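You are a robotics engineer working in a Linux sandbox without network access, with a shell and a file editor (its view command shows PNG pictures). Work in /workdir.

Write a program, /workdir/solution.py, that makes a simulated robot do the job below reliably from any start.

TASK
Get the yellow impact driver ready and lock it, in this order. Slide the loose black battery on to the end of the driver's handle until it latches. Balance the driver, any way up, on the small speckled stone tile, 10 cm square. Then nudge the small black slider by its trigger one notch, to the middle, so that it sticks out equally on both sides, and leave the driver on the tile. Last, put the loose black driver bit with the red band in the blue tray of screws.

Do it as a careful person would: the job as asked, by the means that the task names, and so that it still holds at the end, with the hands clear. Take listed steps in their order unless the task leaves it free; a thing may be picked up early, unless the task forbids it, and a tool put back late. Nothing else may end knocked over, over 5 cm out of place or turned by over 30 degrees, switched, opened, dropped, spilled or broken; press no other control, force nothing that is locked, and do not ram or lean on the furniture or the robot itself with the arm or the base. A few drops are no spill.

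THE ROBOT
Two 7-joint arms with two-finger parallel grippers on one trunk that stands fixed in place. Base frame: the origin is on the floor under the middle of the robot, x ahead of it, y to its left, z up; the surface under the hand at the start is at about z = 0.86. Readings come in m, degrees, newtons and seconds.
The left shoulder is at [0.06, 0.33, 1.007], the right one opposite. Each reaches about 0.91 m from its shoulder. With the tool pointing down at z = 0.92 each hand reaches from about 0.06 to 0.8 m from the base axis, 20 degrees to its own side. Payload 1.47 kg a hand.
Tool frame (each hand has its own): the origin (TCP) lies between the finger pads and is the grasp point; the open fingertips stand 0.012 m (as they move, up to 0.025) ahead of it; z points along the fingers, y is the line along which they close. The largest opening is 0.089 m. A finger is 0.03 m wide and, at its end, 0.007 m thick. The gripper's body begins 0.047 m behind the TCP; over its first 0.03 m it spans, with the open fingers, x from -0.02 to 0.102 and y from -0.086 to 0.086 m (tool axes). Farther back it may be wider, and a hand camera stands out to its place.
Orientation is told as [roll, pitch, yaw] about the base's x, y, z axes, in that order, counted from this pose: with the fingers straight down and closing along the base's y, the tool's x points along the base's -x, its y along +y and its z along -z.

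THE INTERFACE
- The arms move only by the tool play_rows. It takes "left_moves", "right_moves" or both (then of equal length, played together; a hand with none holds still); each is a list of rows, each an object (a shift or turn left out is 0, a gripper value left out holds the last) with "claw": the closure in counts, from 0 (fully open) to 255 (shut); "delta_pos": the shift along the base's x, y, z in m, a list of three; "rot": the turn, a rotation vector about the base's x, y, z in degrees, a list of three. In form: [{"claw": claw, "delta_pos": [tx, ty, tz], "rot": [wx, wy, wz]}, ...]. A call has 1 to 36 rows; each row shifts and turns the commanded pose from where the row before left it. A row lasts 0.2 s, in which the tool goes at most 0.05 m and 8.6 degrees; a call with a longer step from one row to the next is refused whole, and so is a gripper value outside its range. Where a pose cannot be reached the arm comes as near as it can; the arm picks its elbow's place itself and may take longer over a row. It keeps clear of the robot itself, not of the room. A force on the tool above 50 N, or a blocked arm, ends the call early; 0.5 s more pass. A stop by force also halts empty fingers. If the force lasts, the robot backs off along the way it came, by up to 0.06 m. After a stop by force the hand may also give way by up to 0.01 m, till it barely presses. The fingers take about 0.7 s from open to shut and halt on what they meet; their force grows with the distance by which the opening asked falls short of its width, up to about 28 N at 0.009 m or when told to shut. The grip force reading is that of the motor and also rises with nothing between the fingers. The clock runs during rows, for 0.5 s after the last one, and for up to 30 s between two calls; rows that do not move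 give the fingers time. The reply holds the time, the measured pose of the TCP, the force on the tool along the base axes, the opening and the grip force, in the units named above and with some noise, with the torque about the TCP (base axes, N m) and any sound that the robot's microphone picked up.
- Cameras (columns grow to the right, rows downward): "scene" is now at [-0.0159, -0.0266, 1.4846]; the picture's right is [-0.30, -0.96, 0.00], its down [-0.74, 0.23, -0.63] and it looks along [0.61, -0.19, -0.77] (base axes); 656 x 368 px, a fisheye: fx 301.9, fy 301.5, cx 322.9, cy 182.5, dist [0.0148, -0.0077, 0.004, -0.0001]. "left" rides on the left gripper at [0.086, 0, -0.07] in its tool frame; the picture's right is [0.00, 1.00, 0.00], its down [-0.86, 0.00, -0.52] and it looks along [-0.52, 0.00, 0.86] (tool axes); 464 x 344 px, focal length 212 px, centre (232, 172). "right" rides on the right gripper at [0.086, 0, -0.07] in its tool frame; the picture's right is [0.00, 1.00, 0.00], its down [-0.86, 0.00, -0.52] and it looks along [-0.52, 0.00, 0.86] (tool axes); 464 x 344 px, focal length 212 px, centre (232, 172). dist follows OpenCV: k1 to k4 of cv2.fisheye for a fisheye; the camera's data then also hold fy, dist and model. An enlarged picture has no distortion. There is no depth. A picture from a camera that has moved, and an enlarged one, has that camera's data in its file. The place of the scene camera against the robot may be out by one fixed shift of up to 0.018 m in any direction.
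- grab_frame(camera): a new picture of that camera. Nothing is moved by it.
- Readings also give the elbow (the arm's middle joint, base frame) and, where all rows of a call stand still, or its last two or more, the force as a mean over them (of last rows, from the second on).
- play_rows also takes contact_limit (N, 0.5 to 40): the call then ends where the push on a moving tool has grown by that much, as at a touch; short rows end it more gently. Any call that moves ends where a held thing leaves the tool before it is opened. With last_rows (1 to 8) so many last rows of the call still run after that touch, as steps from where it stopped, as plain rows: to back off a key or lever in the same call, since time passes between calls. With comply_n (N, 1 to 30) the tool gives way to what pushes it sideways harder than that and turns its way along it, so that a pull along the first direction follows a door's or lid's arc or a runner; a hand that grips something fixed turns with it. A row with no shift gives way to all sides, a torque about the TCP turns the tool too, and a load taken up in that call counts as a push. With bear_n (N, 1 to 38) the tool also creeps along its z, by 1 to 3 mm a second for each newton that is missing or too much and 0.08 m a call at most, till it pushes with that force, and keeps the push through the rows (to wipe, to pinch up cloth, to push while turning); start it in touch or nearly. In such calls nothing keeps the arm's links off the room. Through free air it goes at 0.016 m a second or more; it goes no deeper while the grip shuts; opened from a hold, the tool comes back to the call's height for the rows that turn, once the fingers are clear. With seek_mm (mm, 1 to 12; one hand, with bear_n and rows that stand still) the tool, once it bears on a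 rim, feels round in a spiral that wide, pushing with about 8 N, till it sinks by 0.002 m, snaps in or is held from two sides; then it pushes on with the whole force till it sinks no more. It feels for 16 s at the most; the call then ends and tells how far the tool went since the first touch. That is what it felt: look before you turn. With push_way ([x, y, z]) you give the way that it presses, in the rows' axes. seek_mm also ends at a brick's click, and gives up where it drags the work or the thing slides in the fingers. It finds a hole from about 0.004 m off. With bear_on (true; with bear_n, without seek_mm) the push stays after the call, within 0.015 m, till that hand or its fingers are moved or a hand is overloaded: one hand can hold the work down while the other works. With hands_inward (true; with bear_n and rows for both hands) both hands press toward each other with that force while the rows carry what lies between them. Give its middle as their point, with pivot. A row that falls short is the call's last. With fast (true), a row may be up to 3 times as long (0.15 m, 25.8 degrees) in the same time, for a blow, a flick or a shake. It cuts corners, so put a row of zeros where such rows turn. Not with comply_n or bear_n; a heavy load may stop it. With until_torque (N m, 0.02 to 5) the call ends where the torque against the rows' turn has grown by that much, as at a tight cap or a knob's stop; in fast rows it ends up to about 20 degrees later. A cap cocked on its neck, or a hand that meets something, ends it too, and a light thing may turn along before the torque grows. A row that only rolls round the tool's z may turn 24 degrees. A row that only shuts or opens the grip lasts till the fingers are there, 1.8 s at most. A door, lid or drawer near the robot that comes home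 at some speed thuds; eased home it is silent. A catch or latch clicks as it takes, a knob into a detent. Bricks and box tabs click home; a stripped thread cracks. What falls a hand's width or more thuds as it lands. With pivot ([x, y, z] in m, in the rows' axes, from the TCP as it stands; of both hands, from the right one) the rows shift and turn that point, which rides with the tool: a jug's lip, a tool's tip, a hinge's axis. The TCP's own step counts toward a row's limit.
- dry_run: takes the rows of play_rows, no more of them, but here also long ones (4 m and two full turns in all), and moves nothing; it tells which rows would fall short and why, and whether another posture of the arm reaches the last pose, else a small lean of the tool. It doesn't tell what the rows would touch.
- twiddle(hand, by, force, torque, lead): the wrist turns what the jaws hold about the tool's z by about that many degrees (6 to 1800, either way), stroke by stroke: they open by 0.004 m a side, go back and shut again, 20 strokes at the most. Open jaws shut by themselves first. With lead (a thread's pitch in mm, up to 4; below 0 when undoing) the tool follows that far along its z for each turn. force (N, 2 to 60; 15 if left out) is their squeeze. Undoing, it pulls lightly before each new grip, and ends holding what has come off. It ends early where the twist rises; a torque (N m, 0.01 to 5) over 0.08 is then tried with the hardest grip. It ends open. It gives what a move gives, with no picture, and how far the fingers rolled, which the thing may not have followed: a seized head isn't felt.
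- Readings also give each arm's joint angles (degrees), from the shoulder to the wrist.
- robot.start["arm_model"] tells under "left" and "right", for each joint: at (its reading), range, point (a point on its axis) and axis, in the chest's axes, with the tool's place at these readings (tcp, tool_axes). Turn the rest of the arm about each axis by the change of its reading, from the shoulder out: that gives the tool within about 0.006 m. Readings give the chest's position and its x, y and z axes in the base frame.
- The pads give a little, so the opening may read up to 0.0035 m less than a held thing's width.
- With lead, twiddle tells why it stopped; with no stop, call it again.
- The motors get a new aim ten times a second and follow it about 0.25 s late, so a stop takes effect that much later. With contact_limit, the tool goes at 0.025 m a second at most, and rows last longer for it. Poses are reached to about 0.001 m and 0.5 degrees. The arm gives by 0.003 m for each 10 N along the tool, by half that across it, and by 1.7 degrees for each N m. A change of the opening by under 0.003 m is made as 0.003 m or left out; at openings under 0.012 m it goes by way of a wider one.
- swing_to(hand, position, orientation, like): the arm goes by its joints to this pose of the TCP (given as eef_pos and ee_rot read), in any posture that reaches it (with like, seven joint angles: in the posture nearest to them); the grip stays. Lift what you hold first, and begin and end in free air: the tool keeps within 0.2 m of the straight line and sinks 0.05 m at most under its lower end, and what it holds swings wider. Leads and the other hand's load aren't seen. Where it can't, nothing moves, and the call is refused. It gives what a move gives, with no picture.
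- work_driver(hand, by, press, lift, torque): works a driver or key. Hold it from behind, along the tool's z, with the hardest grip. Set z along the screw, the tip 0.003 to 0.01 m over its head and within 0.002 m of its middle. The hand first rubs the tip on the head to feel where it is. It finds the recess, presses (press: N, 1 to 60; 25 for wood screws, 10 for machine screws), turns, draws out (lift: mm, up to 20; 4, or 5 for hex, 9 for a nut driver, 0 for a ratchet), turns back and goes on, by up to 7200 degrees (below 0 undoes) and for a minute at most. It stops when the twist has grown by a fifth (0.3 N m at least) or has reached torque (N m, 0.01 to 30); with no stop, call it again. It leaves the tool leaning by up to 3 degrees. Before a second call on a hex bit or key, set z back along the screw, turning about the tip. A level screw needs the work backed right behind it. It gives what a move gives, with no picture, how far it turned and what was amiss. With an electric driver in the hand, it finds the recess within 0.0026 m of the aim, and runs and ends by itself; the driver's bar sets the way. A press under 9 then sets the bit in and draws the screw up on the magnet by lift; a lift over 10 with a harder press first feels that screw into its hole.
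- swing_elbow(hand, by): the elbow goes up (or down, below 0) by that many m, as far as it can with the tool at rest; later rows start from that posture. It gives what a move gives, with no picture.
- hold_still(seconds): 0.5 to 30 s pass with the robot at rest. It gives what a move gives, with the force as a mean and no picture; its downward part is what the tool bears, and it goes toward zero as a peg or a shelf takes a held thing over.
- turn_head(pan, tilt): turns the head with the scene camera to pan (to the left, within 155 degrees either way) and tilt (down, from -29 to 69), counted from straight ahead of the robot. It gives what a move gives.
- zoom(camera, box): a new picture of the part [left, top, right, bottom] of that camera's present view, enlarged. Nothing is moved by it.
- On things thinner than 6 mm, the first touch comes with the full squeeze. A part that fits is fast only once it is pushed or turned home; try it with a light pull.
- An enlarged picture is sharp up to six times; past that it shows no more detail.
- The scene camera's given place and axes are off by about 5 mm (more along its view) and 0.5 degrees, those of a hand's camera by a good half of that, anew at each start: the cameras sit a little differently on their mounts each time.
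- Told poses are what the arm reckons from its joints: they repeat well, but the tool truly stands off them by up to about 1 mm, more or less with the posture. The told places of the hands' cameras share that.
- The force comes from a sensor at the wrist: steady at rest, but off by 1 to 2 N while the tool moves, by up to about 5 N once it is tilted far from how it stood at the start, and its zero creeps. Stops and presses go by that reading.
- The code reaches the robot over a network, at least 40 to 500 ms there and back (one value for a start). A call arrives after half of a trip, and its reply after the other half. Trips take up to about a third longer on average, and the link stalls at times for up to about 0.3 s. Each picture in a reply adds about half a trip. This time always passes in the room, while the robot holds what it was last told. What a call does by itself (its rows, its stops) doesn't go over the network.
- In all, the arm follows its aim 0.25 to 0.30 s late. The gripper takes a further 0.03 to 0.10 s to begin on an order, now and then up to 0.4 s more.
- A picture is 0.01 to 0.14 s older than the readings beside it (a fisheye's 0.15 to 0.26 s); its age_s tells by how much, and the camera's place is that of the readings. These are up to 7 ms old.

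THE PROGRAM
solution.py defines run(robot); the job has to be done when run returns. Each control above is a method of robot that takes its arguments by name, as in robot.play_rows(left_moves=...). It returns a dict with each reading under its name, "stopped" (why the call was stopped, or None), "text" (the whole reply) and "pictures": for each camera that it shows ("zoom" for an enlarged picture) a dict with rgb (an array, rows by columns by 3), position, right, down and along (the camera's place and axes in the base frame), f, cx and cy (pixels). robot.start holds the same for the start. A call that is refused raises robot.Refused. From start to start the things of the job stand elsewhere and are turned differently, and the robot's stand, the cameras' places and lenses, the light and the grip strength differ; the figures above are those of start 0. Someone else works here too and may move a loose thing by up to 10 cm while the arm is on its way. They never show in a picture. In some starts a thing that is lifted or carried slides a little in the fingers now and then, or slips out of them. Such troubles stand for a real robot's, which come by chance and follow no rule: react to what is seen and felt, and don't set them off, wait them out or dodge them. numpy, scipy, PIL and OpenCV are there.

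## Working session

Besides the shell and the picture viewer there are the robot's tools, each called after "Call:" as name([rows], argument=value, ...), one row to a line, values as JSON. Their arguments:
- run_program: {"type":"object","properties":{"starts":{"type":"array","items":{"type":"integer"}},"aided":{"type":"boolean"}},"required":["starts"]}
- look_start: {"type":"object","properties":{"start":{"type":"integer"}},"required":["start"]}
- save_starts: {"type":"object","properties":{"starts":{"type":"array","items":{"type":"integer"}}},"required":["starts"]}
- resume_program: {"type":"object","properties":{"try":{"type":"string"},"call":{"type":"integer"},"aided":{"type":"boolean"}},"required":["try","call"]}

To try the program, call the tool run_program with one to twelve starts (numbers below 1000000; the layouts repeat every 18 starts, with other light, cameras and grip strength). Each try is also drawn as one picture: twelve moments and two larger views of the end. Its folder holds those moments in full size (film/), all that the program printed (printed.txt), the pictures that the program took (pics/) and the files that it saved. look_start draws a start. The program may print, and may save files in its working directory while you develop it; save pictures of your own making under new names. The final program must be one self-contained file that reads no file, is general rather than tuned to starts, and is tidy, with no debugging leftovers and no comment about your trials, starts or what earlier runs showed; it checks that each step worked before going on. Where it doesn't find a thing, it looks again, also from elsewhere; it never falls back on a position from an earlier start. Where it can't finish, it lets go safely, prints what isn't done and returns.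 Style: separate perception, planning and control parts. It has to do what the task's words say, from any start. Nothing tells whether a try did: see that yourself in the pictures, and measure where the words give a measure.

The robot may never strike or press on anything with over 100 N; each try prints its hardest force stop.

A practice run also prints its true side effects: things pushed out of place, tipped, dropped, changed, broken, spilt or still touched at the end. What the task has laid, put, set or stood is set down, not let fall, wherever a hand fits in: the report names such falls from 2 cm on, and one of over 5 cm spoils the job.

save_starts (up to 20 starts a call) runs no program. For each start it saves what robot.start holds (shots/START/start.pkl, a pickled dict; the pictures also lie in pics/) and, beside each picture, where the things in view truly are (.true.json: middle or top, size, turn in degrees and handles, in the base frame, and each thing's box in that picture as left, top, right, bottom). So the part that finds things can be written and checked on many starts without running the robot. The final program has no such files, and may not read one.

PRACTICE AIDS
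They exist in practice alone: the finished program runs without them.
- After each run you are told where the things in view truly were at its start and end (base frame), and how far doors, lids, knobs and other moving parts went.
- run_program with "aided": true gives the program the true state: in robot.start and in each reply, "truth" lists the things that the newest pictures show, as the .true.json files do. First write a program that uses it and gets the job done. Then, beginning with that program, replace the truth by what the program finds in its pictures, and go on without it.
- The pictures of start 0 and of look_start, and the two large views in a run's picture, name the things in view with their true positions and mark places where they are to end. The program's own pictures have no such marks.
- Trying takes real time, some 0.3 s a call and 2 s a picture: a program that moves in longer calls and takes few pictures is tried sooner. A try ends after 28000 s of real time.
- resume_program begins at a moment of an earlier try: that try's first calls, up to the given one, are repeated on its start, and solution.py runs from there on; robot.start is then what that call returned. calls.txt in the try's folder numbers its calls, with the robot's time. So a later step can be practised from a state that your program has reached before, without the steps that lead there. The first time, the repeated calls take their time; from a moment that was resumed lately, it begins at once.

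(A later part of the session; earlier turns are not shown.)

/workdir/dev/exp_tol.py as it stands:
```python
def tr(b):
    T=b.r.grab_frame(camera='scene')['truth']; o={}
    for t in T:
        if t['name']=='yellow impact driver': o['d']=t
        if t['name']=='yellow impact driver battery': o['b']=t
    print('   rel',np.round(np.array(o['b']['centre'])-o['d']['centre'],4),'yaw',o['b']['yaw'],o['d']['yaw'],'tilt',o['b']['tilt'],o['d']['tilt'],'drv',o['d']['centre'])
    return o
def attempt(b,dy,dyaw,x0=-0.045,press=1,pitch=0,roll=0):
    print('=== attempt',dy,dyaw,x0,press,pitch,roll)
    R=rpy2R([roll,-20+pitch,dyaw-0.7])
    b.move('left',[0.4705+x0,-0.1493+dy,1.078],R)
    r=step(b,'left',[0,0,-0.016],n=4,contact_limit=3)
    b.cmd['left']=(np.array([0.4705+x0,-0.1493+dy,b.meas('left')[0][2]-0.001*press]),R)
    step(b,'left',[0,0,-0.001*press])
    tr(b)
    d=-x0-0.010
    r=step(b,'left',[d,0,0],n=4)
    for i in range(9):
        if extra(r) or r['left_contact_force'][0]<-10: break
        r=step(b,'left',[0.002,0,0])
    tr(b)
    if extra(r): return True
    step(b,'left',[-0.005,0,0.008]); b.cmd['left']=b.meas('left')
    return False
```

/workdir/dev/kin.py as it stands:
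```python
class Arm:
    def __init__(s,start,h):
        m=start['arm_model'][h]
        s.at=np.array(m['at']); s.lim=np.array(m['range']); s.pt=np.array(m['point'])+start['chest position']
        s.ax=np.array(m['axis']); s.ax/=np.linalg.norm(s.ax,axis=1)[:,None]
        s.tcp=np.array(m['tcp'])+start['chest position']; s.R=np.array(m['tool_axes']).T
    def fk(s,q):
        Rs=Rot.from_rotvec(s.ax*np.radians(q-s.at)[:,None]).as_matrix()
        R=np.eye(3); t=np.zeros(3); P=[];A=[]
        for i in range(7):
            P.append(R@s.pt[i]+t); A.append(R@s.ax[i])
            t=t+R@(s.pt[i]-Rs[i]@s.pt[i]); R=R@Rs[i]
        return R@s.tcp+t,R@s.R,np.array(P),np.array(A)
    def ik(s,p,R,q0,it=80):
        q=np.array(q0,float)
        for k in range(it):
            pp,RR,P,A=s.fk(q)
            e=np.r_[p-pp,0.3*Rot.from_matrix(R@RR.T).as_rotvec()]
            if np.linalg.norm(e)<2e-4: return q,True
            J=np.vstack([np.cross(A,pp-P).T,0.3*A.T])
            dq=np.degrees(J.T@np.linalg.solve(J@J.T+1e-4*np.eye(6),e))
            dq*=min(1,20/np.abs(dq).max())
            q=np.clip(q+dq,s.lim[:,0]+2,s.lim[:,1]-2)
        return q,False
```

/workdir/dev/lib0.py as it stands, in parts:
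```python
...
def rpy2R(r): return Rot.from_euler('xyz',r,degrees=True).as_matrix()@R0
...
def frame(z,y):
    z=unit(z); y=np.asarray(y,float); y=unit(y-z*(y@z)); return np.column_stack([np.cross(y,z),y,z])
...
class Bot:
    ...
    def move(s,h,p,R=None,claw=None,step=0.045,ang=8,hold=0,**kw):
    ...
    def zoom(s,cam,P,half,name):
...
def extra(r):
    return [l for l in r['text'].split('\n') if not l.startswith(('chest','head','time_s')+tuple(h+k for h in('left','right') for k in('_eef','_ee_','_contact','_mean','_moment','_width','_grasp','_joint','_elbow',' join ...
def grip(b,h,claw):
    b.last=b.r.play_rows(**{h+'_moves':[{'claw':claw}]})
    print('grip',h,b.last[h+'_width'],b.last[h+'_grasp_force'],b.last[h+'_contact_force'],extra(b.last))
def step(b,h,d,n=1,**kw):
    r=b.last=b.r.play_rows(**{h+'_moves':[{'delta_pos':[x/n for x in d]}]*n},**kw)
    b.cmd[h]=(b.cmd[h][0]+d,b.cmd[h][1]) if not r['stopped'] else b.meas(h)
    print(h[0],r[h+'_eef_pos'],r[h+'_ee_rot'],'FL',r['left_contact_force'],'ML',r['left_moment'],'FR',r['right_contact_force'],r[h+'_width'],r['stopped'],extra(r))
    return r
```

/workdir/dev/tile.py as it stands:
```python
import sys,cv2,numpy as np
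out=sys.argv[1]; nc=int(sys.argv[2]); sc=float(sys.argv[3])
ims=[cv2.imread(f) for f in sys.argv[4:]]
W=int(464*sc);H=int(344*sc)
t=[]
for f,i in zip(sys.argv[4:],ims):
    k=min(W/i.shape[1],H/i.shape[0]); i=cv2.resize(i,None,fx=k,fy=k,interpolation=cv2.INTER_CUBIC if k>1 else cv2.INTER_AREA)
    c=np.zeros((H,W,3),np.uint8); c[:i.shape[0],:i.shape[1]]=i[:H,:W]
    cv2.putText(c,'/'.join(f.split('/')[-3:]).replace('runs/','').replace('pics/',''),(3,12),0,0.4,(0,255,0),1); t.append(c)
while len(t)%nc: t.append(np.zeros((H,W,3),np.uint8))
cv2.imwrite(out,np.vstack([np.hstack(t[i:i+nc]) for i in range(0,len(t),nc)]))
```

View /workdir/dev/t.png

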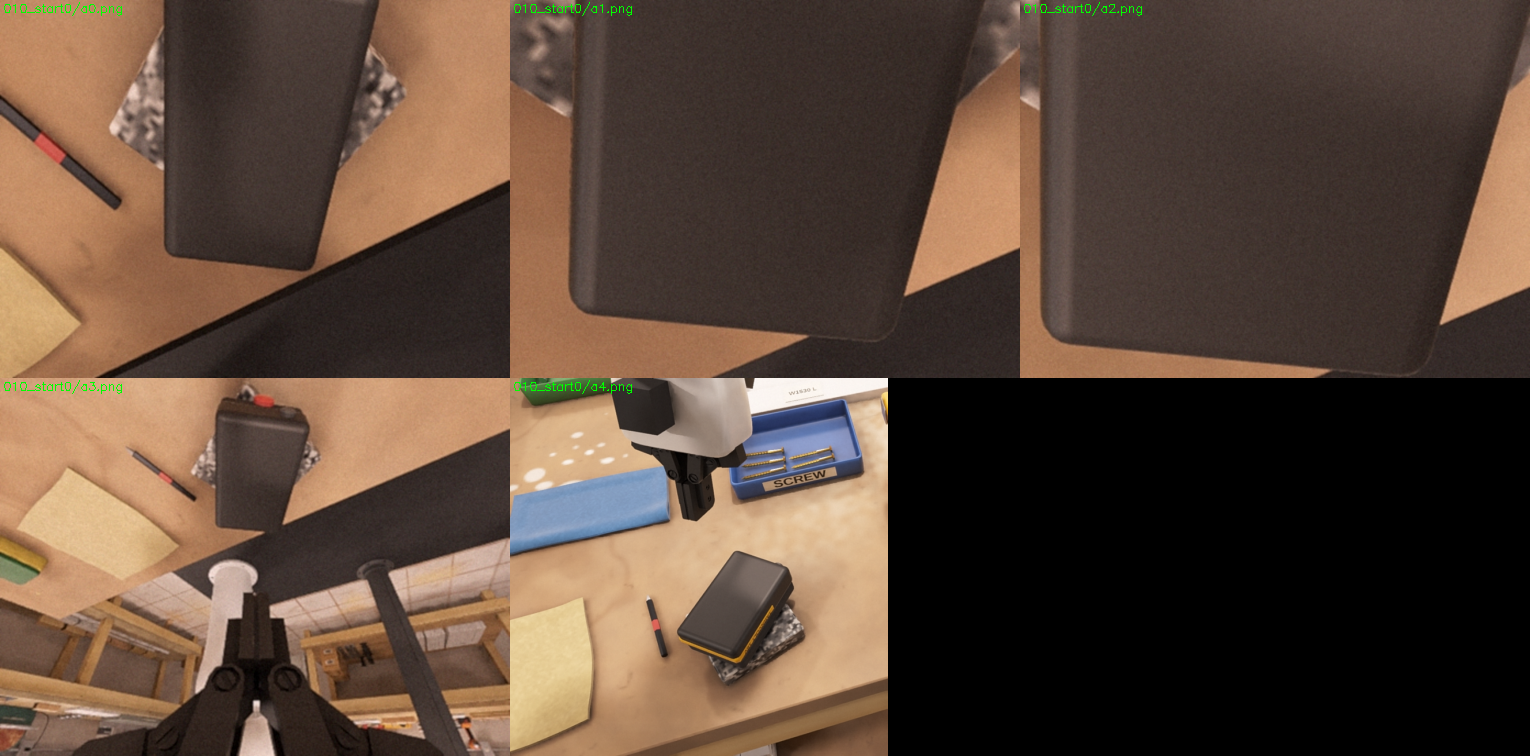

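```bash
cd /workdir; cat dev/lib0.py dev/kin.py dev/exp_tol.py > solution.py; cat >> solution.py <<'E'
def run(robot):
    b=Bot(robot)
    if not attempt(b,0,0): return
    grip(b,'right',0)
    b.move('right',b.cmd['right'][0]-b.cmd['right'][1][:,2]*0.1)
    b.move('right',b.cmd['right'][0]+[0,-0.03,0.1])
    p=b.cmd['left'][0]
    r=b.move('left',p+[0,0,0.045],step=0.01,hold=3); tr(b)
    if r['left_contact_force'][2]>-10: return
    b.move('left',[0.356,0.093,p[2]+0.045],step=0.02)
    b.move('left',[0.356,0.093,p[2]+0.045],rpy2R([0,-20,150]),ang=5,hold=3); tr(b)
    r=step(b,'left',[0,0,-0.035],n=7,contact_limit=11); tr(b)
    print(robot.hold_still(seconds=0.5)['left_mean force'])
    grip(b,'left',0)
    u=np.array([np.cos(np.radians(-30)),np.sin(np.radians(-30)),0])
    b.move('left',b.cmd['left'][0]+[0,0,0.04],step=0.01); o=tr(b)
    c=np.array([0.356,0.093,0.938])
    b.zoom('left',c,100,'a0')
    b.move('left',b.cmd['left'][0]+0.06*u,step=0.02)
    b.zoom('left',c,39,'a1')
    b.move('left',c+0.025*u+[0,0,0.19],step=0.02)
    b.move('left',c+0.025*u+[0,0,0.148],step=0.01,contact_limit=4)
    grip(b,'left',255); tr(b)
    b.zoom('left',c,39,'a2')
    b.zoom('left',c,230,'a3')
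    b.zoom('scene',c+[0,0,0.05],80,'a4')
E
```

```text
(no output)
```

Call:
resume_program(try="008_start0", call=24, aided=true)

```text
start 0: the program ran to its end; ended at 75 s after 40 calls; force stops 0; side effects: top driver pack is still touched; picture: runs/011_start0/film.png
truly, at the start (base frame, m): yellow impact driver middle [0.44, -0.15, 0.948], turned 180.0 degrees; black countertop sample middle [0.356, 0.093, 0.87], turned 111.0 degrees; yellow impact driver direction slider middle [0.469, -0.146, 0.918], slid to 0.004 (shut -0.004, open 0.004); driver bit middle [0.388, 0.194, 0.864], turned 13.0 degrees; screw tray middle [0.62, 0.0, 0.877], turned -90.0 degrees; yellow impact driver trigger middle [0.448, -0.15, 0.938], slid to -0.0 (shut 0.0, open 0.008); yellow impact driver battery middle [0.365, -0.08, 0.883], turned -180.0 degrees; caulking gun trigger middle [0.425, -0.354, 0.878], turned to -0.0 degrees (shut 0.0, open 20.0); caulking gun middle [0.413, -0.412, 0.881], turned 10.0 degrees; tack cloth middle [0.368, 0.347, 0.863], its own corners [[0.44, 0.436, 0.864], [0.283, 0.419, 0.863], [0.298, 0.262, 0.863], [0.454, 0.279, 0.864]], 100% lying open; cabinet screw middle [0.591, 0.049, 0.868], turned -88.0 degrees
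truly, at the end (base frame, m): yellow impact driver middle [0.378, 0.08, 0.968], turned -30.0 degrees; black countertop sample middle [0.356, 0.093, 0.87], turned 111.0 degrees; yellow impact driver direction slider middle [0.351, 0.091, 0.938], slid to 0.004 (shut -0.004, open 0.004); driver bit middle [0.388, 0.194, 0.864], turned 13.0 degrees; screw tray middle [0.62, 0.0, 0.877], turned -90.0 degrees; yellow impact driver battery middle [0.352, 0.095, 1.079], turned -30.0 degrees; yellow impact driver battery release catch middle [0.403, 0.066, 1.069], slid to -0.0 (shut 0.0, open 0.003); yellow impact driver battery gauge button middle [0.394, 0.05, 1.088], slid to -0.0 (shut 0.0, open 0.003); yellow impact driver trigger middle [0.371, 0.084, 0.958], slid to -0.0 (shut 0.0, open 0.008); caulking gun trigger middle [0.425, -0.354, 0.878], turned to -0.0 degrees (shut 0.0, open 20.0); cabinet screw middle [0.571, 0.048, 0.868], turned -89.0 degrees; caulking gun middle [0.413, -0.412, 0.881], turned 10.0 degrees; cabinet screw middle [0.591, 0.049, 0.868], turned -88.0 degrees; cabinet screw middle [0.571, -0.02, 0.868], turned -93.0 degrees; cabinet screw middle [0.612, 0.047, 0.868], turned -94.0 degrees; cabinet screw middle [0.592, -0.021, 0.868], turned -85.0 degrees
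truly, parts that move: yellow impact driver direction slider slides from -4 (shut) to 4 (open) mm: 4 at the start, 4 to 4 on the way, 4 at the end; yellow impact driver trigger slides from 0 (shut) to 8 (open) mm: -0 at the start, -0 to -0 on the way, -0 at the end; caulking gun trigger turns from 0 (shut) to 20 (open) degrees: -0 at the start, -0 to -0 on the way, -0 at the end; yellow impact driver battery gauge button slides from 0 (shut) to 3 (open) mm: -0 at the start, -0 to -0 on the way, -0 at the end; yellow impact driver battery release catch slides from 0 (shut) to 3 (open) mm: -0 at the start, -0 to -0 on the way, -0 at the end
nd): the force on the tool changed by as much as was asked; the commanded pose now lies on the row's line, as far along as the tool got ["stopped in row 7 (left hand): the force on the tool changed by as much as was asked; the commanded pose now lies on the row's line, as far along as the tool got"]
   rel [-0.024  0.015  0.112] yaw -30.0 -30.0 tilt 1 1 drv [0.379, 0.079, 0.968]
[-0.04, -0.01, -13.53]
grip left 0.0884 0.0 [0.1, -0.3, 0.1] []
move left [0.3555 0.0933 1.1315] [ 1.000e-01 -2.000e+01  1.499e+02] err 0.0003 0.0 F [-0.2, -0.1, 0.3] M [-0.01, -0.04, 0.0] w 0.0884 t 65.9 None []
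   rel [-0.026  0.015  0.111] yaw -30.0 -30.0 tilt 0 0 drv [0.378, 0.08, 0.968]
a0 (344, 464, 3) {'position': array([0.4468, 0.0414, 1.1678]), 'right': array([-0.5012, -0.8654,  0.003 ]), 'down': array([-0.541 ,  0.316 ,  0.7794]), 'along': array([-0.6754,  0.3889, -0.6265]), 'f': 492.2, 'cx': 232.0, 'cy': 399.0, 'age_s': 0.043}
move left [0.4075 0.0633 1.1315] [ 1.000e-01 -2.000e+01  1.499e+02] err 0.0006 0.1 F [0.1, -0.2, 0.1] M [0.01, 0.02, -0.01] w 0.0884 t 67.7 None []
a1 (344, 464, 3) {'position': array([0.499 , 0.011 , 1.1673]), 'right': array([-0.5015, -0.8651,  0.0033]), 'down': array([-0.5406,  0.3163,  0.7796]), 'along': array([-0.6755,  0.3891, -0.6263]), 'f': 1262.1, 'cx': 237.9, 'cy': 525.9, 'age_s': 0.054}
move left [0.3777 0.0805 1.128 ] [ 1.000e-01 -2.000e+01  1.499e+02] err 0.0003 0.0 F [0.0, -0.3, 0.0] M [0.03, 0.01, 0.0] w 0.0884 t 69.2 None []
move left [0.3777 0.0805 1.086 ] [ 1.000e-01 -2.000e+01  1.499e+02] err 0.0001 0.0 F [0.2, -0.1, 0.2] M [-0.01, 0.03, 0.01] w 0.0884 t 71.6 None []
grip left 0.0739 28.1 [0.6, -0.8, 0.4] []
   rel [-0.026  0.015  0.111] yaw -30.0 -30.0 tilt 0 0 drv [0.378, 0.08, 0.968]
a2 (344, 464, 3) {'position': array([0.4687, 0.0287, 1.1227]), 'right': array([-0.5007, -0.8656,  0.003 ]), 'down': array([-0.5417,  0.3161,  0.7789]), 'along': array([-0.6751,  0.3884, -0.6272]), 'f': 1258.4, 'cx': 232.0, 'cy': 539.7, 'age_s': 0.037}
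a3 (344, 464, 3) {'position': array([0.4687, 0.0287, 1.1227]), 'right': array([-0.5007, -0.8656,  0.003 ]), 'down': array([-0.5418,  0.3161,  0.7788]), 'along': array([-0.675 ,  0.3884, -0.6273]), 'f': 214.0, 'cx': 232.0, 'cy': 173.5, 'age_s': 0.044}
a4 (656, 656, 3) {'position': array([-0.016 , -0.0266,  1.4846]), 'right': array([-0.2954, -0.9554,  0.    ]), 'down': array([-0.7386,  0.2283, -0.6343]), 'along': array([ 0.606 , -0.1874, -0.7731]), 'f': 1018.2, 'cx': 760.5, 'cy': 197.5, 'age_s': 0.226}
```

```bash
cd /workdir; R=runs/011_start0; cat $R/printed.txt | cut -c1-200 | grep -v '^a[0-9]'; tail -2 $R/calls.txt; python3 dev/tile.py dev/t.png 3 1.1 $R/a?.png
```

```text
=== attempt 0 0 -0.045 1 0 0
move left [ 0.4255 -0.1493  1.078 ] [ -0.  -20.   -0.7] err 0.0004 0.2 F [-0.1, -0.3, -4.4] M [0.04, -0.04, 0.02] w 0.0739 t 32.1 None []
l [0.4258, -0.1501, 1.0704] [0.0, -20.0, -0.6] FL [0.4, -0.1, -2.5] ML [0.08, 0.0, 0.01] FR [1.0, -0.8, 1.8] 0.0739 stopped in row 4 (left hand): the force on the tool changed by as much as was asked;
l [0.4253, -0.1495, 1.0703] [0.0, -20.1, -0.6] FL [0.4, -0.3, -1.5] ML [0.02, -0.1, 0.0] FR [0.1, -1.4, 2.6] 0.0739 None []
   rel [-0.015 -0.001  0.11 ] yaw 179.0 179.0 tilt 1 0 drv [0.441, -0.149, 0.948]
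l [0.4593, -0.1496, 1.0711] [0.0, -19.7, -0.6] FL [-2.4, -0.2, 0.0] ML [-0.01, 0.07, 0.01] FR [1.0, -1.5, 2.5] 0.0739 None []
l [0.4617, -0.1494, 1.0714] [0.0, -19.7, -0.6] FL [-1.5, -0.1, -0.4] ML [0.07, 0.13, 0.0] FR [1.3, -1.5, 2.4] 0.0739 None []
l [0.4638, -0.1499, 1.0711] [0.0, -19.7, -0.6] FL [-1.7, 0.5, -0.3] ML [-0.04, 0.1, -0.04] FR [1.0, -1.7, 2.9] 0.0739 None []
l [0.4654, -0.1494, 1.071] [0.0, -19.7, -0.6] FL [-1.6, -0.2, -0.2] ML [0.04, 0.14, 0.02] FR [1.3, -1.6, 2.9] 0.0739 None []
l [0.4672, -0.1492, 1.0713] [0.0, -19.7, -0.6] FL [-1.8, -0.1, 0.1] ML [0.09, 0.13, 0.02] FR [2.0, -1.5, 2.3] 0.0739 None []
l [0.4697, -0.1496, 1.0715] [-0.1, -19.2, -0.6] FL [-0.8, 0.0, 0.1] ML [0.05, 0.35, -0.04] FR [0.3, -1.7, 3.4] 0.0739 None ['heard: snap']
   rel [0.029 0.    0.111] yaw 179.0 179.0 tilt 0 0 drv [0.441, -0.149, 0.948]
grip right 0.0889 0.0 [-0.2, -1.3, 1.3] []
move right [ 0.4816 -0.2436  1.0118] [  1.6 -70.   88.5] err 0.0009 0.2 F [-0.3, -1.1, 1.4] M [-0.13, -0.02, 0.0] w 0.0889 t 43.3 None []
move right [ 0.4816 -0.2736  1.1118] [  1.6 -70.   88.5] err 0.0005 0.3 F [-0.4, -1.1, 1.0] M [-0.06, -0.02, -0.02] w 0.0889 t 44.5 None []
move left [ 0.4705 -0.1493  1.1134] [ -0.  -20.   -0.7] err 0.0007 0.4 F [-0.2, 0.1, -14.2] M [0.03, 0.04, 0.01] w 0.0739 t 47.6 None []
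   rel [ 0.028 -0.001  0.111] yaw 179.0 179.0 tilt 1 1 drv [0.443, -0.149, 0.991]
move left [0.356  0.093  1.1134] [ -0.  -20.   -0.7] err 0.0017 0.3 F [0.1, -0.5, -14.6] M [0.04, 0.04, 0.03] w 0.0739 t 51.3 None []
move left [0.356  0.093  1.1134] [  0. -20. 150.] err 0.0014 0.1 F [-0.4, 0.1, -13.9] M [-0.07, -0.12, 0.0] w 0.0739 t 59.5 None []
   rel [-0.024  0.015  0.112] yaw -30.0 -30.0 tilt 1 1 drv [0.379, 0.079, 0.991]
l [0.3555, 0.0933, 1.0915] [0.1, -20.0, 149.9] FL [0.1, 0.0, -12.3] ML [-0.08, -0.07, 0.02] FR [-0.3, -1.1, 1.3] 0.0739 stopped in row 7 (left hand): the force on the tool changed by as much as was as
   rel [-0.024  0.015  0.112] yaw -30.0 -30.0 tilt 1 1 drv [0.379, 0.079, 0.968]
[-0.04, -0.01, -13.53]
grip left 0.0884 0.0 [0.1, -0.3, 0.1] []
move left [0.3555 0.0933 1.1315] [ 1.000e-01 -2.000e+01  1.499e+02] err 0.0003 0.0 F [-0.2, -0.1, 0.3] M [-0.01, -0.04, 0.0] w 0.0884 t 65.9 None []
   rel [-0.026  0.015  0.111] yaw -30.0 -30.0 tilt 0 0 drv [0.378, 0.08, 0.968]
move left [0.4075 0.0633 1.1315] [ 1.000e-01 -2.000e+01  1.499e+02] err 0.0006 0.1 F [0.1, -0.2, 0.1] M [0.01, 0.02, -0.01] w 0.0884 t 67.7 None []
move left [0.3777 0.0805 1.128 ] [ 1.000e-01 -2.000e+01  1.499e+02] err 0.0003 0.0 F [0.0, -0.3, 0.0] M [0.03, 0.01, 0.0] w 0.0884 t 69.2 None []
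move left [0.3777 0.0805 1.086 ] [ 1.000e-01 -2.000e+01  1.499e+02] err 0.0001 0.0 F [0.2, -0.1, 0.2] M [-0.01, 0.03, 0.01] w 0.0884 t 71.6 None []
grip left 0.0739 28.1 [0.6, -0.8, 0.4] []
   rel [-0.026  0.015  0.111] yaw -30.0 -30.0 tilt 0 0 drv [0.378, 0.08, 0.968]
63 74.4 s grab_frame
64 74.6 s zoom
```

View /workdir/dev/t.png

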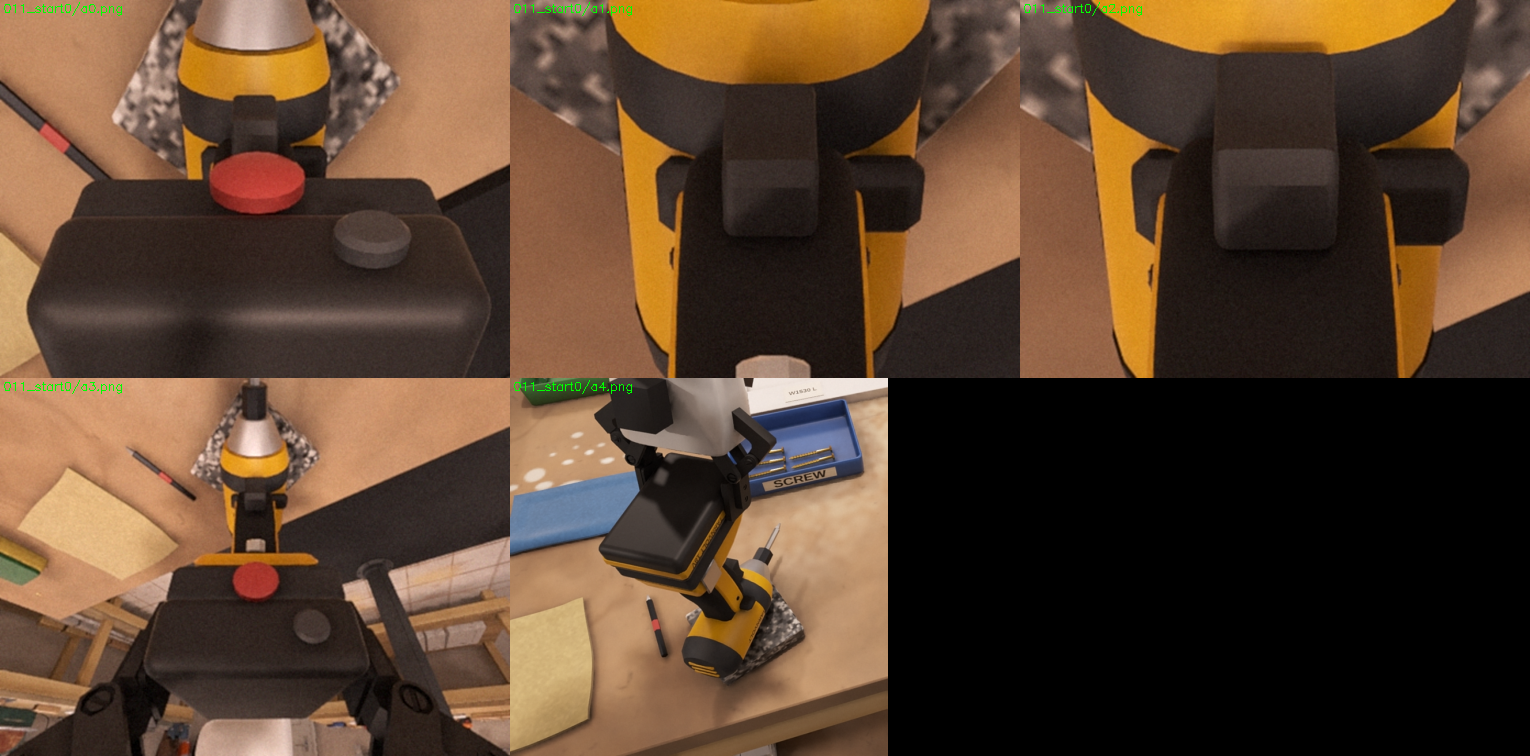

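```bash
cd /workdir; cat dev/lib0.py dev/kin.py dev/exp_tol.py > solution.py; cat >> solution.py <<'E'
def sl(b):
    T=b.r.grab_frame(camera='left')['truth']
    return [(t['centre'],t['now']) for t in T if 'slider' in t['name']]
def run(robot):
    b=Bot(robot)
    s=sl(b); print(s)
    c=np.array(s[0][0]); d=np.array([0.5,0.866,0]); th=np.radians(40)
    R=frame(d*np.cos(th)+[0,0,-np.sin(th)],[-0.866,0.5,0]); print(R)
    end=c-0.024*d
    P=end-R@np.array([-0.012,0,0.025])
    b.move('right',P-0.06*d+[0,0,0.12],R,claw=255)
    b.move('right',P-0.03*d,R)
    b.zoom('right',end,100,'a0')
    b.move('right',P-0.008*d,R)
    b.zoom('left',c,60,'a1')
    b.zoom('scene',c,50,'a2')
    f0=np.array(robot.hold_still(seconds=0.5)['right_mean force'])
    for i in range(26):
        r=robot.play_rows(right_moves=[{'delta_pos':(d*0.0007).tolist()}])
        F=np.array(r['right_contact_force'])-f0
        s=sl(b)
        print(i,'x %.4f'%((np.array(r['right_eef_pos'])-P)@d),'F %.1f'%(F@d),F.round(1),r['left_contact_force'],s,extra(r))
        if s and s[0][1]<-0.003: break
        if abs(F@d)>25: break
    b.zoom('left',c,60,'a3')
    b.zoom('right',end,100,'a4')
E
```

```text
(no output)
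```

Call:
resume_program(try="011_start0", call=64, aided=true)

```text
start 0: the program ran to its end; ended at 102 s after 53 calls; force stops 0; side effects: top driver way is still touched; top driver pack is still touched; picture: runs/012_start0/film.png
truly, at the start (base frame, m): yellow impact driver middle [0.44, -0.15, 0.948], turned 180.0 degrees; black countertop sample middle [0.356, 0.093, 0.87], turned 111.0 degrees; yellow impact driver direction slider middle [0.469, -0.146, 0.918], slid to 0.004 (shut -0.004, open 0.004); driver bit middle [0.388, 0.194, 0.864], turned 13.0 degrees; screw tray middle [0.62, 0.0, 0.877], turned -90.0 degrees; yellow impact driver trigger middle [0.448, -0.15, 0.938], slid to -0.0 (shut 0.0, open 0.008); yellow impact driver battery middle [0.365, -0.08, 0.883], turned -180.0 degrees; caulking gun trigger middle [0.425, -0.354, 0.878], turned to -0.0 degrees (shut 0.0, open 20.0); caulking gun middle [0.413, -0.412, 0.881], turned 10.0 degrees; tack cloth middle [0.368, 0.347, 0.863], its own corners [[0.44, 0.436, 0.864], [0.283, 0.419, 0.863], [0.298, 0.262, 0.863], [0.454, 0.279, 0.864]], 100% lying open; cabinet screw middle [0.591, 0.049, 0.868], turned -88.0 degrees
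truly, at the end (base frame, m): yellow impact driver middle [0.378, 0.08, 0.968], turned -30.0 degrees; black countertop sample middle [0.356, 0.093, 0.87], turned 111.0 degrees; yellow impact driver direction slider middle [0.355, 0.098, 0.938], slid to -0.0032 (shut -0.004, open 0.004); driver bit middle [0.388, 0.194, 0.864], turned 13.0 degrees; screw tray middle [0.62, 0.0, 0.877], turned -90.0 degrees; yellow impact driver battery middle [0.352, 0.095, 1.079], turned -30.0 degrees; yellow impact driver battery release catch middle [0.403, 0.066, 1.069], slid to -0.0 (shut 0.0, open 0.003); yellow impact driver battery gauge button middle [0.394, 0.05, 1.088], slid to -0.0 (shut 0.0, open 0.003); yellow impact driver trigger middle [0.372, 0.084, 0.958], slid to -0.0 (shut 0.0, open 0.008); tack cloth middle [0.368, 0.347, 0.863], its own corners [[0.44, 0.436, 0.864], [0.283, 0.419, 0.863], [0.298, 0.262, 0.863], [0.454, 0.279, 0.864]], 100% lying open; microfiber cloth middle [0.601, 0.28, 0.866], its own corners [[0.651, 0.381, 0.863], [0.648, 0.38, 0.869], [0.645, 0.181, 0.869], [0.649, 0.181, 0.863]], 52% lying open; caulking gun trigger middle [0.425, -0.354, 0.878], turned to -0.0 degrees (shut 0.0, open 20.0); shipping label middle [0.738, -0.03, 0.88], turned -90.0 degrees
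truly, parts that move: yellow impact driver direction slider slides from -4 (shut) to 4 (open) mm: 4 at the start, -3.2 to 4 on the way, -3.2 at the end; yellow impact driver trigger slides from 0 (shut) to 8 (open) mm: -0 at the start, -0 to -0 on the way, -0 at the end; caulking gun trigger turns from 0 (shut) to 20 (open) degrees: -0 at the start, -0 to -0 on the way, -0 at the end; yellow impact driver battery gauge button slides from 0 (shut) to 3 (open) mm: -0 at the start, -0 to -0 on the way, -0 at the end; yellow impact driver battery release catch slides from 0 (shut) to 3 (open) mm: -0 at the start, -0 to -0 on the way, -0 at the end
'cy': 398.1, 'age_s': 0.045}
a2 (656, 656, 3) {'position': array([-0.0159, -0.0266,  1.4846]), 'right': array([-0.2954, -0.9554,  0.    ]), 'down': array([-0.7386,  0.2283, -0.6343]), 'along': array([ 0.606 , -0.1874, -0.7731]), 'f': 1691.6, 'cx': 955.9, 'cy': 42.1, 'age_s': 0.213}
0 x -0.0075 F -0.1 [ 0.1 -0.2  0. ] [1.0, -1.0, 0.1] [([0.351, 0.091, 0.938], 0.004)] []
1 x -0.0066 F 0.1 [ 0.1  0.  -0.1] [-0.6, -0.1, 0.0] [([0.351, 0.091, 0.938], 0.004)] []
2 x -0.0066 F -0.0 [ 0.1 -0.1 -0.1] [0.2, -0.5, 0.8] [([0.351, 0.091, 0.938], 0.004)] []
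3 x -0.0057 F -0.1 [ 0.  -0.1 -0.1] [-0.3, -0.8, 1.6] [([0.351, 0.091, 0.938], 0.004)] []
4 x -0.0042 F 0.0 [ 0.   0.  -0.1] [-0.1, -0.4, 1.2] [([0.351, 0.091, 0.938], 0.004)] []
5 x -0.0043 F -0.0 [-0.1  0.   0. ] [-1.4, 0.5, 1.6] [([0.351, 0.091, 0.938], 0.004)] []
6 x -0.0034 F -0.1 [ 0.1 -0.2 -0.1] [0.7, -1.1, 0.4] [([0.351, 0.091, 0.938], 0.004)] []
7 x -0.0028 F -0.8 [-0.1 -0.9 -0.1] [1.6, -0.9, 0.2] [([0.351, 0.091, 0.938], 0.0037)] []
8 x -0.0028 F -0.4 [-0.3 -0.3  0. ] [-0.6, 0.6, 1.4] [([0.351, 0.092, 0.938], 0.0037)] []
9 x -0.0022 F -1.3 [-0.2 -1.4  0. ] [0.8, -0.4, 0.5] [([0.351, 0.092, 0.938], 0.0032)] []
10 x -0.0013 F -1.2 [ 0.1 -1.5  0. ] [0.8, -0.3, 0.1] [([0.352, 0.093, 0.938], 0.0024)] []
11 x -0.0001 F -1.2 [-1.1 -0.8 -0.1] [-1.1, 1.0, 0.7] [([0.352, 0.094, 0.938], 0.0013)] []
12 x 0.0006 F -1.5 [-0.6 -1.4  0.2] [-0.5, 0.9, 1.4] [([0.353, 0.094, 0.938], 0.0008)] []
13 x 0.0008 F -1.0 [ 0.1 -1.2 -0.2] [1.8, -0.4, 0.2] [([0.353, 0.094, 0.938], 0.0007)] []
14 x 0.0013 F -1.5 [-0.6 -1.4  0. ] [-0.7, 1.1, 1.0] [([0.353, 0.095, 0.938], -0.0)] []
15 x 0.0020 F -1.5 [-0.4 -1.5  0. ] [-0.5, 1.3, 1.3] [([0.353, 0.095, 0.938], -0.0007)] []
16 x 0.0031 F -1.0 [-1.  -0.6 -0.1] [-0.5, 1.3, 1.3] [([0.354, 0.096, 0.938], -0.0018)] []
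17 x 0.0038 F -1.4 [-0.8 -1.2  0. ] [-0.7, 1.6, 0.7] [([0.354, 0.097, 0.938], -0.0024)] []
18 x 0.0046 F -1.5 [-0.4 -1.5 -0.1] [0.0, 0.8, 0.5] [([0.355, 0.098, 0.938], -0.0032)] []
a3 (344, 464, 3) {'position': array([0.4687, 0.0289, 1.1229]), 'right': array([-0.502 , -0.8649,  0.0026]), 'down': array([-0.5428,  0.3173,  0.7777]), 'along': array([-0.6733,  0.389 , -0.6287]), 'f': 820.1, 'cx': 216.5, 'cy': 398.1, 'age_s': 0.053}
a4 (344, 464, 3) {'position': array([ 0.2726, -0.044 ,  0.9239]), 'right': array([-8.648e-01,  5.023e-01,  4.000e-04]), 'down': array([0.0786, 0.1344, 0.9878]), 'along': array([ 0.496 ,  0.8543, -0.1557]), 'f': 489.8, 'cx': 232.0, 'cy': 41.6, 'age_s': 0.036}
```

```bash
cd /workdir; R=runs/012_start0; cat $R/printed.txt | cut -c1-200 | grep -v '^a[0-9]'; tail -2 $R/calls.txt; python3 dev/tile.py dev/t.png 3 1.1 $R/a?.png
```

```text
[([0.351, 0.091, 0.938], 0.004)]
[[-0.32140503 -0.86601905  0.38302717]
 [-0.5566735   0.500011    0.66340305]
 [-0.76603748  0.         -0.64279591]]
move right [ 0.2956 -0.005   1.0649] [  0. -50.  60.] err 0.0013 0.2 F [-0.3, -0.5, 0.2] M [0.03, -0.02, 0.02] w 0.0 t 77.2 None []
move right [0.3106 0.021  0.9449] [  0. -50.  60.] err 0.0005 0.1 F [-0.2, -0.6, 0.5] M [0.01, 0.0, 0.02] w 0.0 t 78.6 None []
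move right [0.3216 0.04   0.9449] [  0. -50.  60.] err 0.0006 0.1 F [-0.2, -0.5, 0.4] M [0.02, -0.01, 0.03] w 0.0 t 79.8 None []
0 x -0.0075 F -0.1 [ 0.1 -0.2  0. ] [1.0, -1.0, 0.1] [([0.351, 0.091, 0.938], 0.004)] []
1 x -0.0066 F 0.1 [ 0.1  0.  -0.1] [-0.6, -0.1, 0.0] [([0.351, 0.091, 0.938], 0.004)] []
2 x -0.0066 F -0.0 [ 0.1 -0.1 -0.1] [0.2, -0.5, 0.8] [([0.351, 0.091, 0.938], 0.004)] []
3 x -0.0057 F -0.1 [ 0.  -0.1 -0.1] [-0.3, -0.8, 1.6] [([0.351, 0.091, 0.938], 0.004)] []
4 x -0.0042 F 0.0 [ 0.   0.  -0.1] [-0.1, -0.4, 1.2] [([0.351, 0.091, 0.938], 0.004)] []
5 x -0.0043 F -0.0 [-0.1  0.   0. ] [-1.4, 0.5, 1.6] [([0.351, 0.091, 0.938], 0.004)] []
6 x -0.0034 F -0.1 [ 0.1 -0.2 -0.1] [0.7, -1.1, 0.4] [([0.351, 0.091, 0.938], 0.004)] []
7 x -0.0028 F -0.8 [-0.1 -0.9 -0.1] [1.6, -0.9, 0.2] [([0.351, 0.091, 0.938], 0.0037)] []
8 x -0.0028 F -0.4 [-0.3 -0.3  0. ] [-0.6, 0.6, 1.4] [([0.351, 0.092, 0.938], 0.0037)] []
9 x -0.0022 F -1.3 [-0.2 -1.4  0. ] [0.8, -0.4, 0.5] [([0.351, 0.092, 0.938], 0.0032)] []
10 x -0.0013 F -1.2 [ 0.1 -1.5  0. ] [0.8, -0.3, 0.1] [([0.352, 0.093, 0.938], 0.0024)] []
11 x -0.0001 F -1.2 [-1.1 -0.8 -0.1] [-1.1, 1.0, 0.7] [([0.352, 0.094, 0.938], 0.0013)] []
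12 x 0.0006 F -1.5 [-0.6 -1.4  0.2] [-0.5, 0.9, 1.4] [([0.353, 0.094, 0.938], 0.0008)] []
13 x 0.0008 F -1.0 [ 0.1 -1.2 -0.2] [1.8, -0.4, 0.2] [([0.353, 0.094, 0.938], 0.0007)] []
14 x 0.0013 F -1.5 [-0.6 -1.4  0. ] [-0.7, 1.1, 1.0] [([0.353, 0.095, 0.938], -0.0)] []
15 x 0.0020 F -1.5 [-0.4 -1.5  0. ] [-0.5, 1.3, 1.3] [([0.353, 0.095, 0.938], -0.0007)] []
16 x 0.0031 F -1.0 [-1.  -0.6 -0.1] [-0.5, 1.3, 1.3] [([0.354, 0.096, 0.938], -0.0018)] []
17 x 0.0038 F -1.4 [-0.8 -1.2  0. ] [-0.7, 1.6, 0.7] [([0.354, 0.097, 0.938], -0.0024)] []
18 x 0.0046 F -1.5 [-0.4 -1.5 -0.1] [0.0, 0.8, 0.5] [([0.355, 0.098, 0.938], -0.0032)] []
116 101.8 s grab_frame
117 102.0 s zoom
```

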